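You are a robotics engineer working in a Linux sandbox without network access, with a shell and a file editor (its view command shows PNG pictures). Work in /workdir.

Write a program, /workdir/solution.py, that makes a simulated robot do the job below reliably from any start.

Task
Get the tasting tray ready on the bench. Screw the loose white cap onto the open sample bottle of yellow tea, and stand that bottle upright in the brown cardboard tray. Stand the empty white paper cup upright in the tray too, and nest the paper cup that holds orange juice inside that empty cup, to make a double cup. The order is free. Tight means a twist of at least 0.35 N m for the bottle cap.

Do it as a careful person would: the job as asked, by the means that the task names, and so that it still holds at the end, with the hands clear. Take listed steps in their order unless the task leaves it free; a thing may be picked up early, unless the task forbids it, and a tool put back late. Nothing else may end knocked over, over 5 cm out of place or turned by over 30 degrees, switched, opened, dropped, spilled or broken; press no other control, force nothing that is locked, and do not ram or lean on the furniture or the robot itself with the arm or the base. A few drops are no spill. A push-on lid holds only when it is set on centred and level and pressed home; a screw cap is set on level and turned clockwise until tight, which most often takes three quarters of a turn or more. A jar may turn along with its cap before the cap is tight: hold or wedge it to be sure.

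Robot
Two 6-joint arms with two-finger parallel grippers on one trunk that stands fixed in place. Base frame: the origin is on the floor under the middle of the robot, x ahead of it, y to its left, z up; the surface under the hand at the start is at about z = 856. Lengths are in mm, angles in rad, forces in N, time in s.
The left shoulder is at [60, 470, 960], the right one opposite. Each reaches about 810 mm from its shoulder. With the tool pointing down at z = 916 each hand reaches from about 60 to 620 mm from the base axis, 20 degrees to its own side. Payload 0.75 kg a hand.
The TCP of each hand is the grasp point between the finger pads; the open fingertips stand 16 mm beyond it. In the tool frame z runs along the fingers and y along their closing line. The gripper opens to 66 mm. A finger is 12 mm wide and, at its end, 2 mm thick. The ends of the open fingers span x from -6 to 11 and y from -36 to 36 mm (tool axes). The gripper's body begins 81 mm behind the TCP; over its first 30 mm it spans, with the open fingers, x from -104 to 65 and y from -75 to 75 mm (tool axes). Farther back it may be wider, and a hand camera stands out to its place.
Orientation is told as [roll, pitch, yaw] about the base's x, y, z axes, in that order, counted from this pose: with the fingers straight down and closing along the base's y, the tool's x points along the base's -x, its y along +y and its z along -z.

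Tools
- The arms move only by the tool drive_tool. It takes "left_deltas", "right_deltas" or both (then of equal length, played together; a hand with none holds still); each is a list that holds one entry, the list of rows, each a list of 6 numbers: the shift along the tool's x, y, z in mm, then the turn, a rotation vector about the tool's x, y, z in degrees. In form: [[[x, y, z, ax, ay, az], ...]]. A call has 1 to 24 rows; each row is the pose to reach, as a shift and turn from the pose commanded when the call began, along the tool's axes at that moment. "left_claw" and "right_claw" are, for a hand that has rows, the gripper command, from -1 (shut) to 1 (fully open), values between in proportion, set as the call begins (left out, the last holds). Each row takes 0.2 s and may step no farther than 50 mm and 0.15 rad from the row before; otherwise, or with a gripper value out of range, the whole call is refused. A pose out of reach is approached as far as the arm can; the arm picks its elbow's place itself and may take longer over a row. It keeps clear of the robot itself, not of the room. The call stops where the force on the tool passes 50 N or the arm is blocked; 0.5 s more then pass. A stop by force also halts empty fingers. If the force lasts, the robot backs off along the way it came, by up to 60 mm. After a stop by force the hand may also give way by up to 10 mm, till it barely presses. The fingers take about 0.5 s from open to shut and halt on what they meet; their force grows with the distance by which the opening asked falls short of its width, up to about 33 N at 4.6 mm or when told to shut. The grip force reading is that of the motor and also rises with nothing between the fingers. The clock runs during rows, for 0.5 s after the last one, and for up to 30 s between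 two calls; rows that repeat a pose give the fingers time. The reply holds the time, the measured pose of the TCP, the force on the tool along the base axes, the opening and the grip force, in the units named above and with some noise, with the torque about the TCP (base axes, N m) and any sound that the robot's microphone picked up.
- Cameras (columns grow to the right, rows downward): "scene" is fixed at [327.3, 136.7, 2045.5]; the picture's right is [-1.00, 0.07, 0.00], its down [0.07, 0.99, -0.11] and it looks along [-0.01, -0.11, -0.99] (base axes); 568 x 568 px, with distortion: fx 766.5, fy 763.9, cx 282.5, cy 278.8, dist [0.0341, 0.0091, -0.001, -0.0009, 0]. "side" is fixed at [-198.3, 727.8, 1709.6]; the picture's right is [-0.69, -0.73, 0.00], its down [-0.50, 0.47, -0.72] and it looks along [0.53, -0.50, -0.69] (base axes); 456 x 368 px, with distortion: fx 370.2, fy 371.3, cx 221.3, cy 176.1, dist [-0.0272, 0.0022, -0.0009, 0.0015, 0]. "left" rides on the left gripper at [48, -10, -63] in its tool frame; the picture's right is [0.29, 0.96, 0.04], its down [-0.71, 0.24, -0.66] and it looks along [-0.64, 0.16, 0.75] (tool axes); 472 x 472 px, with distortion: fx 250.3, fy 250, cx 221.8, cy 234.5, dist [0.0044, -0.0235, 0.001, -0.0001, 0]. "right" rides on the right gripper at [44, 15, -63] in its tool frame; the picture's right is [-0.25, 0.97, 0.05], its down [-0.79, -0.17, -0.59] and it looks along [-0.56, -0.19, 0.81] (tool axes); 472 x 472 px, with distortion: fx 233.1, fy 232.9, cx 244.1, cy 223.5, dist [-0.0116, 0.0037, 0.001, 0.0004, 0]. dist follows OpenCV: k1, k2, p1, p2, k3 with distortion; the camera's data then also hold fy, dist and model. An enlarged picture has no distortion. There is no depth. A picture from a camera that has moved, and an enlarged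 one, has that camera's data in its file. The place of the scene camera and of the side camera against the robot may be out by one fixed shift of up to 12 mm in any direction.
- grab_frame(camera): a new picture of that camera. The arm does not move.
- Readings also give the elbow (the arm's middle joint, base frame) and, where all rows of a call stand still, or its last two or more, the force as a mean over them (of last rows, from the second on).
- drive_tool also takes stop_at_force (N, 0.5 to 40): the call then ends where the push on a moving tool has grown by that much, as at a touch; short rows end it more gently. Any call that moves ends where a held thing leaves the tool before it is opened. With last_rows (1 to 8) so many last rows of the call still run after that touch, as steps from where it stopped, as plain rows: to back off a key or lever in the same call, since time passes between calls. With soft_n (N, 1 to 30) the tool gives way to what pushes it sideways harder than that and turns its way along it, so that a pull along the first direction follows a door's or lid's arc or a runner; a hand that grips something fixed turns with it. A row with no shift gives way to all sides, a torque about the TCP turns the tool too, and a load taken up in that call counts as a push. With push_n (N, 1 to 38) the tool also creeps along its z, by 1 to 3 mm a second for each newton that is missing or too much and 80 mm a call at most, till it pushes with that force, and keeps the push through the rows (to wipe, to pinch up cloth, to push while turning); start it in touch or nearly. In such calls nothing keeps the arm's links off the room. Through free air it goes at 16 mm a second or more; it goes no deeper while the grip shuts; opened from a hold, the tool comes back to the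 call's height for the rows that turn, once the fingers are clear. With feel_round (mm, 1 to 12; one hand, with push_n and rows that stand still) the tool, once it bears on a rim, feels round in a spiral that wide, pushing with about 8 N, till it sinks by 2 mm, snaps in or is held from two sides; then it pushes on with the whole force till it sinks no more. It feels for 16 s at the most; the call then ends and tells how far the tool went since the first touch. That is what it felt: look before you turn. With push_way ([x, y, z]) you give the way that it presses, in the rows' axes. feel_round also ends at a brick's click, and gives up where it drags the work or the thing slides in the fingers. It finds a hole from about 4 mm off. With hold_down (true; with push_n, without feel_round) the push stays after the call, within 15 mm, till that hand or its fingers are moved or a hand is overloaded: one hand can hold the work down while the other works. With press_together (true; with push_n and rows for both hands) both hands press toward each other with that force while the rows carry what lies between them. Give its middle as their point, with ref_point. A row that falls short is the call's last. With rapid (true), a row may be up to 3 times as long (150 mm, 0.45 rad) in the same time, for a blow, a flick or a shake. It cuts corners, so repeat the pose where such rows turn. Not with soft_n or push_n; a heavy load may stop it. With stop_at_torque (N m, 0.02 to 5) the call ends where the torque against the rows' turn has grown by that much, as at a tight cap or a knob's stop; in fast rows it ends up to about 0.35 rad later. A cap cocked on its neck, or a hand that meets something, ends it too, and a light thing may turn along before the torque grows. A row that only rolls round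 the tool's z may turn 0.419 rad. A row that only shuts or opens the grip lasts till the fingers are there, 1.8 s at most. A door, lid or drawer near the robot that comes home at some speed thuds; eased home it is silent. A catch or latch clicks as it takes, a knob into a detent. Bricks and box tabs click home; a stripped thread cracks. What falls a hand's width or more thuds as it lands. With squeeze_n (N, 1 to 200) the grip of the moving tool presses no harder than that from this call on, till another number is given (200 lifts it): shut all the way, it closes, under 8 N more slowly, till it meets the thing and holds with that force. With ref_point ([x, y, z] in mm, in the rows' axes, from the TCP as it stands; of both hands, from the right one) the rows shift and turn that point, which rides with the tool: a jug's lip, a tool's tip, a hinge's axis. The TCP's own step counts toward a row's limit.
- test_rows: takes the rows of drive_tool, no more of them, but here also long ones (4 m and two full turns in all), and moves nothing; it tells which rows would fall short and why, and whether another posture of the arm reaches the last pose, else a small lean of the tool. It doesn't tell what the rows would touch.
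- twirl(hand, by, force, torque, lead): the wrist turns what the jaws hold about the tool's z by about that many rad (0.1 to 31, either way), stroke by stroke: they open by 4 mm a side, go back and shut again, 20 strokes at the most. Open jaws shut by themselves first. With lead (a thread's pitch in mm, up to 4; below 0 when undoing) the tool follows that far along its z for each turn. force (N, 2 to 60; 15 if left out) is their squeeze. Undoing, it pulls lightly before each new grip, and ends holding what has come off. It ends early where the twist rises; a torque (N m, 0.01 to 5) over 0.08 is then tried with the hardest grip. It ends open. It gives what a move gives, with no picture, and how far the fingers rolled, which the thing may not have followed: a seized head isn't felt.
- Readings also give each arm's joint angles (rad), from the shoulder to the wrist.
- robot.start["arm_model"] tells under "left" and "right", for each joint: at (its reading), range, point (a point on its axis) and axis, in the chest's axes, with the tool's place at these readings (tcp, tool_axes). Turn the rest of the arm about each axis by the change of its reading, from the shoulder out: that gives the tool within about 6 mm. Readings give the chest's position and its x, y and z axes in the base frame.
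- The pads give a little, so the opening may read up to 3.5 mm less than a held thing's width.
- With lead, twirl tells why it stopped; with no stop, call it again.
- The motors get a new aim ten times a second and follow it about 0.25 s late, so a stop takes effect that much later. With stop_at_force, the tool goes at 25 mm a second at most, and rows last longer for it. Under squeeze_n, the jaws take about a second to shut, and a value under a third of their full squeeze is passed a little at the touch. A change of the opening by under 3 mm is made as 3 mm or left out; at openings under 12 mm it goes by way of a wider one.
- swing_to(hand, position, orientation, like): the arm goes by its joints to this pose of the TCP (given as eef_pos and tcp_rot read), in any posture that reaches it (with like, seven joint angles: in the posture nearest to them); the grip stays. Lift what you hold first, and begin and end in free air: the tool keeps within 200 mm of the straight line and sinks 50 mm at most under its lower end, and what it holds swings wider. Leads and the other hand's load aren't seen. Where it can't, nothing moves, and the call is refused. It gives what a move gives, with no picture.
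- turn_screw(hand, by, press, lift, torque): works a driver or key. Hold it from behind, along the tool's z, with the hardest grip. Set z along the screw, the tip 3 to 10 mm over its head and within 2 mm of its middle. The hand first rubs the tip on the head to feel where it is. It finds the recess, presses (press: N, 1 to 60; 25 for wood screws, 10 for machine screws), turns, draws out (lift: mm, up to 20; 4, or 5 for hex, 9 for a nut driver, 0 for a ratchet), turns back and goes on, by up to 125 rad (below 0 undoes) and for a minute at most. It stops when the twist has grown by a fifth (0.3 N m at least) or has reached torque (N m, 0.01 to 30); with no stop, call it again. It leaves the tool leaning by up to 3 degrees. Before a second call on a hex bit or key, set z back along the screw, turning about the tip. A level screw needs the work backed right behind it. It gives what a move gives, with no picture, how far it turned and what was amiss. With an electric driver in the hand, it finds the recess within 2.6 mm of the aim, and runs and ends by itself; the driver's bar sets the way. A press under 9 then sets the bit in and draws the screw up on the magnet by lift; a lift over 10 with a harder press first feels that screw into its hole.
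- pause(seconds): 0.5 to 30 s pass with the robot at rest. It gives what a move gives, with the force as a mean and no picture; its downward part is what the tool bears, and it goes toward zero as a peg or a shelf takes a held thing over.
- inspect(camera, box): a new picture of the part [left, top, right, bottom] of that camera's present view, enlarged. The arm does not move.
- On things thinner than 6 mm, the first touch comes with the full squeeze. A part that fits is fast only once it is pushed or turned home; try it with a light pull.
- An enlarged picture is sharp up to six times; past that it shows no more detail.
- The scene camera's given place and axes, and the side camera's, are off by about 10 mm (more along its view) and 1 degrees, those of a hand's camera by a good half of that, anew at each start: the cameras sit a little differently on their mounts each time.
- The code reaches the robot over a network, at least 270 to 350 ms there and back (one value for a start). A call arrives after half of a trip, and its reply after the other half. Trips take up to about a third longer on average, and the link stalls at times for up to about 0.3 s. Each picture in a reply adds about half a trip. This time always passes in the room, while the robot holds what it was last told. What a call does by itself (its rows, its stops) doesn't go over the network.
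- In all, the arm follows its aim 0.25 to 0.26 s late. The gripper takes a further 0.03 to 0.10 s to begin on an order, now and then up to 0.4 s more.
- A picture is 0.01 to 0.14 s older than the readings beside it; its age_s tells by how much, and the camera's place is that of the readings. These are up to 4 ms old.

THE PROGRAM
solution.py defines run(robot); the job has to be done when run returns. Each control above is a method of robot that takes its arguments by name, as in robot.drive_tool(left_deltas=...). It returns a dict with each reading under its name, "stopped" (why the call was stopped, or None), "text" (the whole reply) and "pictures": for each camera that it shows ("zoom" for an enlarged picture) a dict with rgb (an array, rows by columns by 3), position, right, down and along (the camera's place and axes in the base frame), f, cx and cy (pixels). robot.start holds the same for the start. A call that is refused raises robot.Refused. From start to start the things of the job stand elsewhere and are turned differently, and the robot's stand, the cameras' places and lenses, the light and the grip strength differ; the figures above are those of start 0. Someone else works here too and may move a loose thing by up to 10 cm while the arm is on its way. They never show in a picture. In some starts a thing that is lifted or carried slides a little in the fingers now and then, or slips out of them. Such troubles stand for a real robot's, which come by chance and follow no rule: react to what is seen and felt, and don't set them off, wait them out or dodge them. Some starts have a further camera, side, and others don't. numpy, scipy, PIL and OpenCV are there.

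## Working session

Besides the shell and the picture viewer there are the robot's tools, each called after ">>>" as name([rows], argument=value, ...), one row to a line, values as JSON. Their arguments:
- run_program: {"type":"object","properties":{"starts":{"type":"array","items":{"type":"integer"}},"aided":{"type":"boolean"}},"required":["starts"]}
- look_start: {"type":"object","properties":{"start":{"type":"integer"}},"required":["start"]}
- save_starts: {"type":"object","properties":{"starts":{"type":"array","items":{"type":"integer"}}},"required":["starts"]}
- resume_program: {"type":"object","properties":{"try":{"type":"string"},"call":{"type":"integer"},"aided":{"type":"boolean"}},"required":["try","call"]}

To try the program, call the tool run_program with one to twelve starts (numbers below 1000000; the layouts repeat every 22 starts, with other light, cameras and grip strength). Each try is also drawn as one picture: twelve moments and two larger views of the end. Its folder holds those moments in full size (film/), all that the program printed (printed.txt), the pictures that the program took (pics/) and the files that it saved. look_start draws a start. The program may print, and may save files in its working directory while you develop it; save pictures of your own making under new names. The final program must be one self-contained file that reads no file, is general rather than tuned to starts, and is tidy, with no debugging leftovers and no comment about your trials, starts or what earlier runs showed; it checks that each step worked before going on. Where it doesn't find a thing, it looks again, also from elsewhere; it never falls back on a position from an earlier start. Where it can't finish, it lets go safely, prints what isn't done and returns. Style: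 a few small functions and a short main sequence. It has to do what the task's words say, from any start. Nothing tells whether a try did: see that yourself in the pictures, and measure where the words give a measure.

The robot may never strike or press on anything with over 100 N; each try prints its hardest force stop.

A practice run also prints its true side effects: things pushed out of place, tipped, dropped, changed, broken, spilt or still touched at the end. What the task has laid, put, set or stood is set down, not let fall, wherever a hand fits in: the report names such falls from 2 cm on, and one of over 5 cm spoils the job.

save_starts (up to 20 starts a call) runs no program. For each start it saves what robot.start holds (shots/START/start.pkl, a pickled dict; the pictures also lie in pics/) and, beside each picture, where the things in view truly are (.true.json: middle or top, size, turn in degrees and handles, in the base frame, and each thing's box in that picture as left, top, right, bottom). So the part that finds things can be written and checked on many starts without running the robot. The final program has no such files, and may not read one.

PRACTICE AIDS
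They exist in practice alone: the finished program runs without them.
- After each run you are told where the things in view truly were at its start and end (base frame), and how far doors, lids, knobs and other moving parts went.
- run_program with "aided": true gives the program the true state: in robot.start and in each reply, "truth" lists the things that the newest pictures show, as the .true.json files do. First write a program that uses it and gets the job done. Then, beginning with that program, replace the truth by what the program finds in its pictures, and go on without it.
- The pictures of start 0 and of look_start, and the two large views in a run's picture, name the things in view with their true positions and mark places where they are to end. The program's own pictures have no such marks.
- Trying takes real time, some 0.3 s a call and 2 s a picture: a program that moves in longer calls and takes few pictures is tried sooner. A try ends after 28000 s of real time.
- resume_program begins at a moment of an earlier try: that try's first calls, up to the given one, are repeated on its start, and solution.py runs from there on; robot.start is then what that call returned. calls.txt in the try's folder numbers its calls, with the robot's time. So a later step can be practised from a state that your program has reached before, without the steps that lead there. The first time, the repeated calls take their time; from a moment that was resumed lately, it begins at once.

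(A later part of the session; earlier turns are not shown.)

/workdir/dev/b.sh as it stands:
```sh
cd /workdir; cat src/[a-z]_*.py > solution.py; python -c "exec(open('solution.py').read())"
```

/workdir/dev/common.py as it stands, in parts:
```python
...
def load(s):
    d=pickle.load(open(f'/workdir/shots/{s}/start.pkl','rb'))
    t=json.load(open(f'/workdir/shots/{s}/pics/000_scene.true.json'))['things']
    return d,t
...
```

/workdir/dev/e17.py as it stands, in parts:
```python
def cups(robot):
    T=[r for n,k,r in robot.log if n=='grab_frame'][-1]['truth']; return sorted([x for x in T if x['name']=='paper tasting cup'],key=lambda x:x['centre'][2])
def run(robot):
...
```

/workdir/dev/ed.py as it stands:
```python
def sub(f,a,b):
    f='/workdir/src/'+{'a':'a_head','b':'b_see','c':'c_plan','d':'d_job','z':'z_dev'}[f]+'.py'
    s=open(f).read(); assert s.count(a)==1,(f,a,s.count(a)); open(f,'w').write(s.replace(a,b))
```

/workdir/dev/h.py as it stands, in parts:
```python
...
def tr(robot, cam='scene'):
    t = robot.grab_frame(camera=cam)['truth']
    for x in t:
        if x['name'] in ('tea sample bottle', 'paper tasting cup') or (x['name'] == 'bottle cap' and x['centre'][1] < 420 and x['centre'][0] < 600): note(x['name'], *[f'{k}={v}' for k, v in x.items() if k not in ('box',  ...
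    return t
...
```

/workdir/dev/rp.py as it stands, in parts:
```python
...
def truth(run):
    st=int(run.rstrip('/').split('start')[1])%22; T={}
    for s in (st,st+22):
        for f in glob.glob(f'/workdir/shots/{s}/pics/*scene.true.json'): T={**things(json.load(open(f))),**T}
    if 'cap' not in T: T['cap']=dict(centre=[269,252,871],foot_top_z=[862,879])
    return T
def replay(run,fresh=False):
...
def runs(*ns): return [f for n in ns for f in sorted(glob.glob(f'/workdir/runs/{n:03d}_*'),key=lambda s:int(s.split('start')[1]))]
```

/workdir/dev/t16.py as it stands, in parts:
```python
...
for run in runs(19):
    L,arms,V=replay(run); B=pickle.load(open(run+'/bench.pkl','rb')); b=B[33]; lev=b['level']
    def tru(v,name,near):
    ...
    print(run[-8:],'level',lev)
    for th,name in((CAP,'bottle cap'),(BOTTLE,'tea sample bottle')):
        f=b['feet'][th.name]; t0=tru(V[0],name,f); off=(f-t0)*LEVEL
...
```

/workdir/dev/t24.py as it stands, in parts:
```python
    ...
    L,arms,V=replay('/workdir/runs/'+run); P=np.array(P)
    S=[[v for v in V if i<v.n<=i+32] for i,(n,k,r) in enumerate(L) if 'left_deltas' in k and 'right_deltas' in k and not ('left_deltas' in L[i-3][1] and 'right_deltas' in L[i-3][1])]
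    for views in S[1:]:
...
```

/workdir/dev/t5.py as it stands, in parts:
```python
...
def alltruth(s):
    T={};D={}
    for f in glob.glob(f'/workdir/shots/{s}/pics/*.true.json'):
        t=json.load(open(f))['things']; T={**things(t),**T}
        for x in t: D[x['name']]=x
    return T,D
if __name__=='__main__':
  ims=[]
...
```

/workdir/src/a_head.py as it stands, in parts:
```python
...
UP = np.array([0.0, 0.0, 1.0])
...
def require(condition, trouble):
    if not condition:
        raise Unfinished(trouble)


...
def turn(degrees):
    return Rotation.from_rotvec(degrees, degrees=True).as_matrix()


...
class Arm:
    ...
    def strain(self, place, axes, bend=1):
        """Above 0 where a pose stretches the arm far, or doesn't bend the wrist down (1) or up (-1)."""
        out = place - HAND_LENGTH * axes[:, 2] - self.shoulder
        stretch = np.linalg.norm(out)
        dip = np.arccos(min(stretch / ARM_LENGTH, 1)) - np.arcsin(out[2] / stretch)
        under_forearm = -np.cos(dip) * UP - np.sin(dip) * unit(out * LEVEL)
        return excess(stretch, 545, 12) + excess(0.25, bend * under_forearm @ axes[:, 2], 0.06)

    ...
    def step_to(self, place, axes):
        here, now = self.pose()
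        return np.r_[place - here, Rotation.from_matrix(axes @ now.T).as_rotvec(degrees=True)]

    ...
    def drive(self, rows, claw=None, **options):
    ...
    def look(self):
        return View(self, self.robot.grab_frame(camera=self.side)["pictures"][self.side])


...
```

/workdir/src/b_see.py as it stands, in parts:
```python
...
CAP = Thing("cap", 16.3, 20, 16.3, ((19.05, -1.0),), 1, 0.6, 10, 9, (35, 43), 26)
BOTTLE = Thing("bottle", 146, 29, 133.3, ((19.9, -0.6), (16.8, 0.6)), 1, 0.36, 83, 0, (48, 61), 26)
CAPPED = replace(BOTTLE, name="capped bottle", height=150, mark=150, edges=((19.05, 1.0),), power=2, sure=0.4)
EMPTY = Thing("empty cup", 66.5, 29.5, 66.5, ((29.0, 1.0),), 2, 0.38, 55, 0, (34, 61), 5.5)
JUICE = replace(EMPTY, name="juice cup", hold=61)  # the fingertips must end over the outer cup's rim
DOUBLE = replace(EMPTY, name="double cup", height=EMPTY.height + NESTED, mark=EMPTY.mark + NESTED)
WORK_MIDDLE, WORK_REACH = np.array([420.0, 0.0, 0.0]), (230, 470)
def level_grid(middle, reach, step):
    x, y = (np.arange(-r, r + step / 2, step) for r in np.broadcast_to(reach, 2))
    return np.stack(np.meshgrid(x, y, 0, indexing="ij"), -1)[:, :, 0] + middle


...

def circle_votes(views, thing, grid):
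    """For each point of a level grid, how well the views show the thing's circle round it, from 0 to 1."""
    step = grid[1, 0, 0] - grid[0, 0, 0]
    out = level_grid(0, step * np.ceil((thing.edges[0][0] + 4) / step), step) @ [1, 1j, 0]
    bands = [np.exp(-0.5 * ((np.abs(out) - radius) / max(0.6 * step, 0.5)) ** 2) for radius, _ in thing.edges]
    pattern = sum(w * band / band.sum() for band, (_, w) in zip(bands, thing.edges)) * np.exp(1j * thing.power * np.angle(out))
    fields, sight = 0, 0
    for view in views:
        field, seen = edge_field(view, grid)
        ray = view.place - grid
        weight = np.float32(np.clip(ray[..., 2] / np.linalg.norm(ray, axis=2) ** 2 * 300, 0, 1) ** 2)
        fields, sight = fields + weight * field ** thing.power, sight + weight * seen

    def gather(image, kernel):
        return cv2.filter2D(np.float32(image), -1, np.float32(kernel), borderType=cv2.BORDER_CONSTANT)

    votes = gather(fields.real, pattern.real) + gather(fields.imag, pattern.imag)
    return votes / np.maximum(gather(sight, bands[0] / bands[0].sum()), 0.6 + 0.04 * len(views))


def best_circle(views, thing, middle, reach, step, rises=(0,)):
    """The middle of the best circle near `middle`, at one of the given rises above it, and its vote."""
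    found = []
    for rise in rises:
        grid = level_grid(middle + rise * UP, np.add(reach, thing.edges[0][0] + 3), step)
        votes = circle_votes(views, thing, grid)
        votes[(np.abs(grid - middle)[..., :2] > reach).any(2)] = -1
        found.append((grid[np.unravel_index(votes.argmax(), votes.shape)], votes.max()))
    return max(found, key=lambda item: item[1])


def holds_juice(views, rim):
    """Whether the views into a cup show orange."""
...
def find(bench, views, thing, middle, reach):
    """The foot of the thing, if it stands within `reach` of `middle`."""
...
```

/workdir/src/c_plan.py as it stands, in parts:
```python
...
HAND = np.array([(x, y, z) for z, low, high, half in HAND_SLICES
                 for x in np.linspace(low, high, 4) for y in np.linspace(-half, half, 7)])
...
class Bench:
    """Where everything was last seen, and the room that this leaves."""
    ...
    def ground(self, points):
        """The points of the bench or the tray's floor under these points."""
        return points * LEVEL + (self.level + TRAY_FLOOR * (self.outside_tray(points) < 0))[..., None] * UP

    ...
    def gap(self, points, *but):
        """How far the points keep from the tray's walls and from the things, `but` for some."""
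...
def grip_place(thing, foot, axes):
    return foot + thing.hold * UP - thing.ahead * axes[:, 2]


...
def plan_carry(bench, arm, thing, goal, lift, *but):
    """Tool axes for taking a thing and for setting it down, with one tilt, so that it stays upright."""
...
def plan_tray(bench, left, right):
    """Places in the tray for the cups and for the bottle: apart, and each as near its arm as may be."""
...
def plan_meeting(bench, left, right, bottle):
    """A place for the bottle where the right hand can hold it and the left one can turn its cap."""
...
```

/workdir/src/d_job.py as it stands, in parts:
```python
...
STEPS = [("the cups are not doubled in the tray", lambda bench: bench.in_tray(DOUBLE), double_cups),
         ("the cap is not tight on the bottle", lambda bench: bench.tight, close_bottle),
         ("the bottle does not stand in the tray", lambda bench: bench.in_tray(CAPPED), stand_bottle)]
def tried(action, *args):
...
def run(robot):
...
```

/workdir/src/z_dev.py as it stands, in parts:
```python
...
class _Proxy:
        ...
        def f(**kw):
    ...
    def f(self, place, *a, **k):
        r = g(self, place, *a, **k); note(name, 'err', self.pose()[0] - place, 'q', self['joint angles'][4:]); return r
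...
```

View /workdir/dev/v.png

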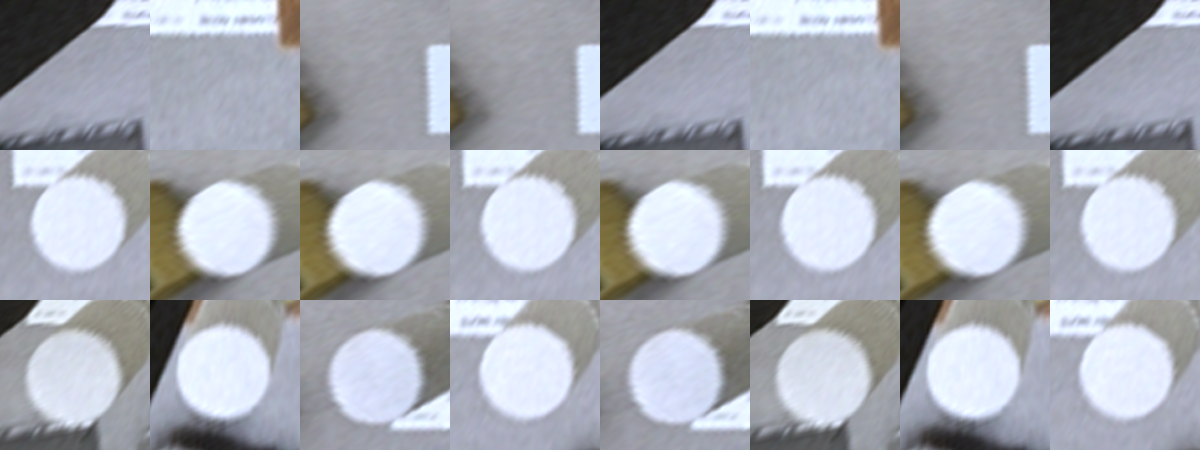

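```bash
cd /workdir/dev && nproc && cat > t25.py <<'E'
from rp import *
import rp, multiprocessing as mp
src=open('/workdir/src/b_see.py').read(); i=src.index('def circle_votes'); j=src.index('def best_circle')
exec(src[i:j].replace('0.6 + 0.04 * len(views)','FLOOR'),rp.__dict__)
def job(run):
    cv2.setNumThreads(1)
    L,arms,V=replay(run); B=pickle.load(open(run+'/bench.pkl','rb')); bench=Bench(); bench.__dict__.update(B[sorted(B)[1]]); res=[]
    S=[[v for v in V if i<v.n<=i+32] for i,(n,k,r) in enumerate(L) if 'left_deltas' in k and 'right_deltas' in k and not ('left_deltas' in L[i-3][1] and 'right_deltas' in L[i-3][1])]
    for si,views in enumerate(S[:5]):
        T={(x['name'],tuple(np.round(np.array(x['centre'])/4))):x for v in views for x in v.truth}.values()
        for th,name in ((CAP,'bottle cap'),(BOTTLE,'tea sample bottle'),(CAPPED,'bottle cap'),(EMPTY,'paper tasting cup'),(DOUBLE,'paper tasting cup')):
            P=[x['centre'] for x in T if x['name']==name and x['tilt']<5 and abs(x['foot_top_z'][1]-bench.level-th.height)<14 and x['centre'][0]<640 and abs(x['centre'][1])<450]
            grid=bench.ground(level_grid(WORK_MIDDLE,np.add(WORK_REACH,th.radius+3),1.25))+th.mark*UP; ok=(np.abs(grid-WORK_MIDDLE)[...,:2]<=WORK_REACH).all(2)
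            for fl in (.6,1.0,1.48):
                rp.FLOOR=fl; v=rp.circle_votes(views,th,grid)*ok; tr=[]
                for p in P:
                    m=np.linalg.norm((grid-p)[...,:2],axis=2)<25; tr.append(v[m].max()); v[m]=0
                res.append((th.name,fl,tr,v.max(),run[-2:],si,grid[np.unravel_index(v.argmax(),v.shape)][:2]))
    return res
with mp.Pool(6) as p: R=sum(p.map(job,runs(21)),[])
pickle.dump(R,open('votes.pkl','wb'))
for n in ('cap','bottle','capped bottle','empty cup','double cup'):
    for fl in (.6,1.0,1.48):
        r=[x for x in R if x[0]==n and x[1]==fl]
        print(n,fl,'true',np.round(sorted(sum((x[2] for x in r),[]))[:7],2).tolist(),'false',np.round(sorted(x[3] for x in r)[-7:],2).tolist())
E
time python t25.py | sed 's/0000000[0-9]*//g; s/9999999[0-9]*//g'
```

```text
2multiprocessing.pool.RemoteTraceback: 
"""
Traceback (most recent call last):
  File "/workdir/dev/t25.py", line 10, in job
    T={(x['name'],tuple(np.round(np.array(x['centre'])/4))):x for v in views for x in v.truth}.values()
                                          ~^^^^^^^^^^
KeyError: 'centre'
"""

The above exception was the direct cause of the following exception:

Traceback (most recent call last):
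  File "/workdir/dev/t25.py", line 20, in <module>
    with mp.Pool(6) as p: R=sum(p.map(job,runs(21)),[])
                                ~~~~~^^^^^^^^^^^^^^
KeyError: 'centre'

real	0m1.094s
user	0m1.028s
sys	0m0.696s
```

```bash
cd /workdir/dev && sed -i "s/for v in views for x in v.truth}/for v in views for x in v.truth if 'centre' in x}/; s/mp.Pool(6)/mp.Pool(2)/" t25.py && time python t25.py 2>&1 | tail -16 | sed 's/0000[0-9]*//g; s/9999[0-9]*/9/g'
```

```text
cap 0.6 true [0.889, 0.889, 0.889, 0.91, 0.92, 0.98, 0.98] false [0.43, 0.439, 0.449, 0.449, 0.449, 0.509, 0.529]
cap 1.0 true [0.889, 0.889, 0.889, 0.91, 0.92, 0.98, 0.98] false [0.4, 0.4, 0.419, 0.43, 0.43, 0.509, 0.529]
cap 1.48 true [0.889, 0.889, 0.889, 0.91, 0.92, 0.98, 0.98] false [0.379, 0.389, 0.389, 0.419, 0.43, 0.439, 0.529]
bottle 0.6 true [0.09, 0.15, 0.15, 0.189, 0.189, 0.209, 0.239] false [0.3, 0.31, 0.31, 0.319, 0.36, 0.36, 0.379]
bottle 1.0 true [0.059, 0.15, 0.15, 0.189, 0.189, 0.209, 0.23] false [0.259, 0.259, 0.259, 0.289, 0.289, 0.319, 0.36]
bottle 1.48 true [0.039, 0.1, 0.15, 0.15, 0.189, 0.189, 0.209] false [0.23, 0.239, 0.25, 0.259, 0.259, 0.27, 0.319]
capped bottle 0.6 true [0.529, 0.709, 0.72, 0.79, 0.819, 0.829, 0.829] false [0.449, 0.449, 0.469, 0.54, 0.56, 0.579, 0.589]
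capped bottle 1.0 true [0.319, 0.529, 0.569, 0.709, 0.72, 0.79, 0.829] false [0.43, 0.449, 0.469, 0.49, 0.54, 0.56, 0.589]
capped bottle 1.48 true [0.219, 0.36, 0.389, 0.66, 0.72, 0.759, 0.79] false [0.419, 0.43, 0.449, 0.449, 0.46, 0.49, 0.589]
empty cup 0.6 true [0.319, 0.34, 0.34, 0.37, 0.37, 0.379, 0.4] false [0.319, 0.319, 0.33, 0.33, 0.4, 0.4, 0.439]
empty cup 1.0 true [0.319, 0.33, 0.34, 0.37, 0.37, 0.379, 0.4] false [0.289, 0.3, 0.3, 0.31, 0.31, 0.33, 0.439]
empty cup 1.48 true [0.239, 0.31, 0.34, 0.349, 0.37, 0.37, 0.379] false [0.28, 0.289, 0.289, 0.3, 0.31, 0.31, 0.43]
double cup 0.6 true [0.639, 0.639, 0.649, 0.66, 0.67, 0.67, 0.68] false [0.37, 0.4, 0.4, 0.409, 0.409, 0.419, 0.419]
double cup 1.0 true [0.639, 0.639, 0.649, 0.66, 0.67, 0.67, 0.68] false [0.37, 0.4, 0.4, 0.409, 0.409, 0.419, 0.419]
double cup 1.48 true [0.43, 0.639, 0.649, 0.66, 0.67, 0.67, 0.68] false [0.37, 0.4, 0.4, 0.409, 0.409, 0.419, 0.419]
real	5m51.741s
user	10m26.009s
sys	0m28.373s
```

```bash
cd /workdir/dev && python - <<'E'
import pickle,numpy as np
R=pickle.load(open('votes.pkl','rb'))
for n,fl,lo,hi in(('bottle',1.0,.5,.28),('capped bottle',.6,.6,.42),('empty cup',1.0,.5,.3),('double cup',1.0,.5,.36)):
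    r=[x for x in R if x[0]==n and x[1]==fl]
    print(n,'LOW',' '.join(f'{x[4]}/{x[5]}:{min(x[2]):.2f}' for x in r if x[2] and min(x[2])<lo))
    print('   first',' '.join(f'{t:.2f}' for x in r if x[5]==0 for t in x[2]))
    print('   FALSE',' '.join(f'{x[4]}/{x[5]}:{x[3]:.2f}@{x[6][0]:.0f},{x[6][1]:.0f}' for x in r if x[3]>hi))
E
```

```text
bottle LOW 22/2:0.23 22/3:0.21 24/1:0.19 26/1:0.27 27/1:0.24 38/2:0.06 38/3:0.15 38/4:0.15 43/1:0.19
   first 0.89 0.78 0.85 0.91 0.72 0.77 0.76 0.74
   FALSE 22/2:0.29@374,63 24/2:0.36@460,-98 27/1:0.32@348,-27 35/2:0.29@286,-88
capped bottle LOW 38/2:0.53
   first 
   FALSE 22/2:0.44@376,58 24/2:0.42@394,58 24/4:0.45@393,44 26/1:0.54@354,-7 27/0:0.44@560,-357 27/1:0.59@347,49 35/0:0.43@462,294 35/1:0.56@319,39 35/2:0.58@319,50 35/3:0.45@462,294 35/4:0.47@330,46 38/0:0.44@190,-466 38/2:0.43@538,-433
empty cup LOW 22/1:0.37 22/2:0.32 22/3:0.34 24/1:0.37 24/2:0.33 24/3:0.41 24/4:0.40 26/1:0.42 27/1:0.40 43/1:0.38
   first 0.80 0.80 0.80 0.74 0.81 0.80 0.77 0.82 0.66 0.62 0.77 0.80 0.79 0.82 0.76 0.68
   FALSE 22/1:0.44@309,98 24/0:0.30@551,-370 24/2:0.31@549,-390 24/3:0.31@551,-371 35/3:0.33@220,390
double cup LOW 
   first 
   FALSE 22/0:0.40@479,266 22/1:0.42@309,121 24/0:0.42@435,255 24/1:0.41@366,204 41/0:0.41@501,169 41/3:0.40@501,169 43/0:0.37@530,298
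```

```bash
cd /workdir/dev && python - <<'E'
from ed import sub
sub('b','0.6 + 0.04 * len(views)','0.6 + 0.012 * len(views)')
sub('b','((19.05, -1.0),), 1, 0.6,','((19.05, -1.0),), 1, 0.65,')
sub('b','(16.8, 0.6)), 1, 0.36,','(16.8, 0.6)), 1, 0.46,')
sub('b','power=2, sure=0.4)','power=2)')
sub('b','((29.0, 1.0),), 2, 0.38,','((29.0, 1.0),), 2, 0.48,')
sub('b','''        if vote > thing.sure and (thing not in (EMPTY, JUICE, DOUBLE) or holds_juice(views, mark) != (thing is EMPTY)):
''','''        if vote > sure and (thing is BOTTLE or holds_juice(views, mark) == (thing in (JUICE, DOUBLE))):
''')
sub('b','''        if votes.max() < thing.sure / 2:
''','''        if votes.max() < sure / 2:
''')
sub('b','''def find(bench, views, thing, middle, reach):''','''def find(bench, views, thing, middle, reach, sure):''')
sub('d','find(bench, views, thing, WORK_MIDDLE, WORK_REACH)','find(bench, views, thing, WORK_MIDDLE, WORK_REACH, thing.sure)')
sub('d','find(bench, [arm.look()], thing, bench.feet[thing], 14)','find(bench, [arm.look()], thing, bench.feet[thing], 14, 0.68 * thing.sure)')
E
grep -l plan_carry t*.py; cat $(grep -l plan_carry t*.py | tail -1)
```

```text
t14.py
import sys; sys.path.insert(0,'dev')
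import rp
from rp import *
from t5 import alltruth
out=[]
rp.note=lambda *a: out.append(' '.join(map(str,a)).replace('np.float64',''))
L,(left,right),V=replay(runs(6)[0]); ims=[]
for s in range(22):
    T,D=alltruth(s); T={**truth(f'start{s}'),**T}; z=T['tray']['foot_top_z'][0]; b=Bench(); b.level=z; t=time.time(); out.clear()
    b.tray=(np.r_[T['tray']['centre'][:2],z],turn(T['tray']['yaw']*UP)[:,:2],np.array(T['tray']['size'][:2])/2)
    x=[x for n,x in D.items() if 'drawer' in n][0]; h=np.array(x['handles'][0]); a=np.array(x['axis']); e=h-25*a; k=-a[1]/a[0]; b.front=(k,e[0]-k*e[1])
    b.feet={K:np.r_[T[n]['centre'][:2],z] for K,n in((CAP,'cap'),(BOTTLE,'bottle'),(EMPTY,'cup1'),(JUICE,'cup2'))}; f0=dict(b.feet)
    c,bo=plan_tray(b,left,right); plan_carry(b,right,EMPTY,c,85); b.feet[EMPTY]=c; plan_carry(b,right,JUICE,c+15*UP,85,EMPTY); b.feet[JUICE]=c+7*UP
    M=plan_meeting(b,left,right); A=None
    if np.linalg.norm(M-b.feet[CAP])<110 or best_swivel(b,left,CAP,b.feet[CAP],0,80,BOTTLE)[0]>1.5:
        A=plan_aside(b,left,M); plan_carry(b,left,CAP,A,50); b.feet[CAP]=A
    plan_carry(b,left,BOTTLE,M,45); b.feet[BOTTLE]=M; ax=plan_steady(b,right,M)[1]; plan_carry(b,left,BOTTLE,bo,85)
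    print(s,'|'.join(out).replace('plan ',''),'%.1fs'%(time.time()-t))
    im=np.full((560,900,3),255,np.uint8); P=lambda p:(int(450-p[1]),int(700-p[0]))
    x=T['tray']; cv2.polylines(im,[np.array([P(p) for p in cv2.boxPoints((x['centre'][:2],x['size'][:2],x['yaw']))])],True,(150,90,20),3)
    cv2.line(im,P((np.polyval(b.front,-500),-500)),P((np.polyval(b.front,500),500)),(0,0,0),2)
    for K,col,gs in((BOTTLE,(170,170,0),[M,bo]),(CAP,(0,160,0),[A]),(EMPTY,(100,100,100),[c]),(JUICE,(255,140,0),[])):
        cv2.circle(im,P(f0[K]),int(K.radius),col,-1)
        for g in gs:
            if g is not None: cv2.circle(im,P(g),int(K.radius),col,4)
    for p in M+HAND@ax.T: cv2.circle(im,P(p),2,(255,0,0),-1)
    cv2.putText(im,str(s),(10,50),0,1.5,(0,0,0),3); cv2.rectangle(im,(0,0),(899,559),(0,0,0),2); ims.append(cv2.resize(im,None,fx=.4,fy=.4,interpolation=cv2.INTER_AREA))
ims+=[ims[0]*0]*2
cv2.imwrite('dev/v.png',np.vstack([np.hstack(ims[k:k+4]) for k in range(0,24,4)])[:,:,::-1])
```

```bash
cd /workdir && cat > dev/t26.py <<'E'
import sys; sys.path.insert(0,'dev')
import rp
from rp import *
from t5 import alltruth
out=[]
rp.note=lambda *a: out.append(' '.join(map(str,a)).replace('np.float64','').replace('[((','').replace(')]','').replace('),','/').replace(' cup',''))
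L,(left,right),V=replay(runs(6)[0])
def layout(s):
    T,D=alltruth(s); T={**truth(f'start{s}'),**T}; z=T['tray']['foot_top_z'][0]; b=Bench(); b.level=z
    b.tray=(np.r_[T['tray']['centre'][:2],z],turn(T['tray']['yaw']*UP)[:,:2],np.array(T['tray']['size'][:2])/2)
    x=[x for n,x in D.items() if 'drawer' in n][0]; h=np.array(x['handles'][0]); a=np.array(x['axis']); e=h-25*a; k=-a[1]/a[0]; b.front=(k,e[0]-k*e[1])
    b.feet.update({K:np.r_[T[n]['centre'][:2],z] for K,n in((CAP,'cap'),(BOTTLE,'bottle'),(EMPTY,'cup1'),(JUICE,'cup2'))}); return b
if __name__=='__main__':
  for s in range(22):
    b=layout(s); out.clear(); f=dict(b.feet)
    c,bo=plan_tray(b,left,right); plan_carry(b,right,EMPTY,c,85); b.feet[EMPTY]=c; plan_carry(b,right,JUICE,c+25*UP,75,EMPTY); del b.feet[JUICE]; b.feet[DOUBLE]=b.feet.pop(EMPTY)
    M=plan_meeting(b,left,right,BOTTLE); out.pop()
    plan_carry(b,left,BOTTLE,M,45); b.feet[BOTTLE]=M; del b.feet[CAP]; plan_carry(b,left,BOTTLE,bo,85)
    print(s,'tray',b.tray[0][:2].astype(int),'cups',f[EMPTY][:2].astype(int),f[JUICE][:2].astype(int),'d%d'%np.linalg.norm((c-right.shoulder)[:2]),'|'.join(out).replace('plan ',''))
E
python dev/t26.py | sed 's/  */ /g'
```

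```text
0 tray [467 33] cups [ 326 -186] [ 495 -265] d625 empty 0.8/ 35|juice 0.8/ 40|bottle 0.0/ 15|bottle 0.0/ 15
1 tray [451 49] cups [ 324 -157] [ 446 -145] d595 empty 2.3/ 30|juice 0.5/ 30|bottle 0.0/ 15|bottle 0.3/ 25
2 tray [462 -33] cups [ 387 -298] [ 537 -237] d601 empty 1.2/ 35|juice 0.7/ 35|bottle 0.0/ 15|bottle 0.7/ 35
3 tray [455 46] cups [ 409 -107] [ 518 -176] d597 empty 4.5/ 30|juice 0.6/ 30|bottle 0.0/ 15|bottle 0.3/ 25
4 tray [435 64] cups [ 284 -220] [ 502 -224] d600 empty 2.9/ 30|juice 0.7/ 35|bottle 0.3/ 15|bottle 0.6/ 20
5 tray [422 30] cups [ 373 -183] [ 391 -295] d570 empty 2.7/ 30|juice 0.3/ 25|bottle 0.2/ 15|bottle 0.7/ 25
6 tray [431 -51] cups [ 306 -321] [ 406 -323] d561 empty 0.7/ 25|juice 0.3/ 25|bottle 0.0/ 15|bottle 0.8/ 35
7 tray [481 -42] cups [ 315 -212] [ 423 -176] d595 empty 0.7/ 30|juice 0.7/ 35|bottle 0.0/ 15|bottle 0.7/ 35
8 tray [442 -56] cups [ 329 -224] [ 444 -273] d574 empty 0.8/ 30|juice 0.4/ 25|bottle 0.0/ 15|bottle 1.0/ 40
9 tray [488 -48] cups [ 465 -242] [ 365 -272] d602 empty 1.3/ 35|juice 0.7/ 35|bottle 0.0/ 15|bottle 0.8/ 40
10 tray [431 -5] cups [ 405 -178] [ 376 -257] d537 empty 2.6/ 15|juice 0.2/ 20|bottle 0.0/ 15|bottle 0.5/ 30
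11 tray [426 -15] cups [ 354 -191] [ 308 -252] d586 empty 0.8/ 25|juice 0.5/ 30|bottle 0.0/ 15|bottle 0.3/ 20
12 tray [422 20] cups [ 320 -220] [ 474 -208] d558 empty 2.1/ 20|juice 0.3/ 25|bottle 0.0/ 15|bottle 0.5/ 30
13 tray [460 118] cups [ 361 -103] [332 -19] d664 empty 8.9/ 45|juice 1.7/ 50|bottle 0.2/ 15|bottle 0.3/ 20
14 tray [ 429 -100] cups [ 348 -303] [ 464 -321] d520 empty 0.2/ 15|juice 0.0/ 15|bottle 0.2/ 20|bottle 0.9/ 40
15 tray [468 -20] cups [ 356 -231] [ 459 -155] d557 empty 3.8/ 35|juice 0.3/ 25|bottle 0.0/ 15|bottle 1.5/ 45
16 tray [524 44] cups [ 431 -138] [ 404 -234] d640 empty 4.5/ 40|juice 1.4/ 45|bottle 0.0/ 15|bottle 1.5/ 45
17 tray [461 19] cups [ 373 -110] [ 421 -179] d619 empty 1.3/ 35|juice 0.8/ 40|bottle 0.0/ 15|bottle 0.2/ 20
18 tray [420 -69] cups [ 328 -236] [ 433 -270] d532 empty 0.0/ 15|juice 0.0/ 15|bottle 0.0/ 15|bottle 0.7/ 35
19 tray [ 448 -122] cups [ 416 -241] [ 327 -366] d515 empty 0.5/ 15|juice 0.0/ 15|bottle 0.0/ 15|bottle 1.7/ 50
20 tray [457 -12] cups [ 370 -219] [ 454 -163] d613 empty 1.7/ 35|juice 0.7/ 35|bottle 0.0/ 15|bottle 0.7/ 30
21 tray [455 90] cups [ 379 -209] [ 469 -111] d639 empty 5.7/ 40|juice 1.2/ 45|bottle 0.0/ 15|bottle 0.3/ 20
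```

```bash
cd /workdir/dev && python - <<'E'
from ed import sub
sub('b','2, 0.48, 55, 0, (34, 61), 5.5)','2, 0.48, 61, 0, (34, 61), 5.5)')
sub('b','''name="juice cup", hold=61)  # the fingertips must end over the outer cup's rim''','''name="juice cup")''')
sub('c','((EMPTY, DOUBLE), 52)','((EMPTY, DOUBLE), 48)')
sub('c','range(0, 61, 5)','range(0, 51, 5)')
E
cd ..; python dev/t26.py | sed 's/  */ /g; s/tray.* d/d/; s/|bottle[^|]*//' | tr '\n' ';'
```

```text
0 d593 empty 3.0/ 30|juice 0.6/ 30|bottle 0.5/ 30;1 d589 empty 2.5/ 25|juice 0.5/ 30|bottle 0.3/ 25;2 d599 empty 1.2/ 35|juice 0.7/ 35|bottle 0.7/ 35;3 d591 empty 2.6/ 25|juice 0.5/ 30|bottle 0.3/ 25;4 d594 empty 3.0/ 30|juice 0.6/ 30|bottle 0.5/ 20;5 d565 empty 1.2/ 20|juice 0.3/ 25|bottle 0.7/ 25;6 d558 empty 0.8/ 25|juice 0.2/ 20|bottle 0.8/ 35;7 d589 empty 0.8/ 30|juice 0.6/ 30|bottle 0.7/ 35;8 d571 empty 1.1/ 25|juice 0.3/ 25|bottle 1.0/ 40;9 d596 empty 1.3/ 35|juice 0.5/ 30|bottle 0.8/ 40;10 d531 empty 0.5/ 15|juice 0.0/ 15|bottle 0.5/ 30;11 d581 empty 0.6/ 25|juice 0.5/ 30|bottle 0.3/ 20;12 d552 empty 1.1/ 20|juice 0.3/ 20|bottle 0.4/ 25;13 d658 empty 9.9/ 40|juice 1.7/ 50|bottle 0.2/ 15;14 d518 empty 0.2/ 15|juice 0.0/ 15|bottle 0.9/ 40;15 d554 empty 1.1/ 20|juice 0.2/ 20|bottle 1.3/ 45;16 d634 empty 6.4/ 40|juice 1.4/ 45|bottle 1.5/ 45;17 d613 empty 1.5/ 40|juice 0.8/ 40|bottle 0.2/ 20;18 d526 empty 0.2/ 15|juice 0.0/ 15|bottle 0.7/ 35;19 d510 empty 0.5/ 15|juice 0.0/ 15|bottle 1.7/ 50;20 d552 empty 1.1/ 15|juice 0.2/ 20|bottle 1.0/ 40;21 d633 empty 5.9/ 35|juice 1.0/ 40|bottle 0.2/ 20;
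```

```bash
cd /workdir && cat > dev/t27.py <<'E'
from t26 import *
for s in (0,1,3,4,13,16,21):
  for swap in (0,1):
    b=layout(s)
    if swap: b.feet[EMPTY],b.feet[JUICE]=b.feet[JUICE],b.feet[EMPTY]
    c,bo=plan_tray(b,left,right); A=plan_carry(b,right,EMPTY,c,85); o=[]
    for foot,ax in zip((b.feet[EMPTY],c),A):
        p=grip_place(EMPTY,foot,ax); d=foot-right.shoulder
        o.append('gap %.0f strain %.1f %.1f wrist %.0f sw %.0f'%(b.gap(p+HAND@ax.T,EMPTY),right.strain(p,ax),right.strain(p+85*UP,ax),np.linalg.norm(p+85*UP-200*ax[:,2]-right.shoulder),np.degrees(np.arctan2(-ax[0,1],ax[1,1])-np.arctan2(d[1],d[0]))))
    print(s,out[-1][-9:],' | '.join(o))
E
python dev/t27.py
```

```text
0 y 3.0/ 30 gap 101 strain 0.0 0.0 wrist 360 sw 0 | gap 8 strain 0.0 0.0 wrist 541 sw -0
0 y 3.0/ 30 gap 62 strain 0.0 0.0 wrist 437 sw 0 | gap 8 strain 0.0 0.0 wrist 541 sw -0
1 y 2.5/ 25 gap 59 strain 0.0 0.0 wrist 394 sw 0 | gap 9 strain 0.0 0.5 wrist 554 sw 0
1 y 2.5/ 25 gap 24 strain 0.0 0.0 wrist 475 sw 0 | gap 9 strain 0.0 0.5 wrist 554 sw 0
3 y 2.6/ 25 gap 19 strain 0.0 0.0 wrist 473 sw 0 | gap 9 strain 0.0 0.6 wrist 555 sw 0
3 y 2.6/ 25 gap 39 strain 0.0 0.0 wrist 509 sw 0 | gap 9 strain 0.0 0.6 wrist 555 sw 0
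4 y 3.0/ 30 gap 142 strain 0.0 0.0 wrist 321 sw 0 | gap 8 strain 0.0 0.0 wrist 542 sw 0
4 y 3.0/ 30 gap 92 strain 0.0 0.0 wrist 461 sw 0 | gap 8 strain 0.0 0.0 wrist 542 sw 0
13 y 9.9/ 40 gap 19 strain 0.0 0.0 wrist 401 sw -0 | gap 5 strain 0.0 4.1 wrist 569 sw 0
13 y 8.5/ 45 gap 14 strain 0.0 0.0 wrist 478 sw -45 | gap 4 strain 0.0 0.5 wrist 553 sw 0
16 y 6.4/ 40 gap 17 strain 0.0 0.0 wrist 465 sw -45 | gap 5 strain 0.0 0.1 wrist 548 sw 0
16 y 5.9/ 40 gap 37 strain 0.0 0.0 wrist 354 sw 0 | gap 5 strain 0.0 0.1 wrist 548 sw 0
21 y 5.9/ 35 gap 88 strain 0.0 0.0 wrist 362 sw 0 | gap 6 strain 0.0 1.6 wrist 560 sw -0
21 y 5.9/ 35 gap 16 strain 0.0 0.0 wrist 477 sw 0 | gap 6 strain 0.0 1.6 wrist 560 sw -0
```

```bash
cd /workdir/dev && python - <<'E'
from ed import sub
sub('a','''    def move(self, place, axes, pace=25):
        for _ in range(4):
            rows = self.rows(self.step_to(place, axes), pace)
            stopped = self.drive(rows)["stopped"]
            require(not stopped, f"the {self.side} hand was held up ({stopped})")
            if len(rows) < 24:
                break
''','''    def follow(self, rows):
        stopped = self.drive(rows)["stopped"]
        require(not stopped, f"the {self.side} hand was held up ({stopped})")

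    def move(self, place, axes, pace=25):
        for _ in range(4):
            rows = self.rows(self.step_to(place, axes), pace)
            self.follow(rows)
            if len(rows) < 24:
                break
''')
sub('a','self.drive(self.rows(effects @','self.follow(self.rows(effects @')
sub('d','''    for attempt in range(6):
        if not tried(look_around, bench, arms, 30 * (attempt % 3)):
            continue
        if all(done(bench) for _, done, _ in STEPS):
            break
        for _, done, step in STEPS:
            if not done(bench) and not tried(step, bench, *arms) & tried(clear_hands, bench, arms):
                break
''','''    failed = []
    for attempt in range(9):
        if not tried(look_around, bench, arms, 30 * (attempt % 3)):
            continue
        to_do = [step for _, done, step in STEPS if not done(bench) and failed.count(step) < 3]
        if not to_do:
            break
        for step in to_do:
            if not tried(step, bench, *arms) & tried(clear_hands, bench, arms):
                failed.append(step)
                break
''')
sub('d','30 * (attempt % 3)','30 * (attempt // 2 % 3)')
E
cd ..; sh dev/b.sh
```

```text
(no output)
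```

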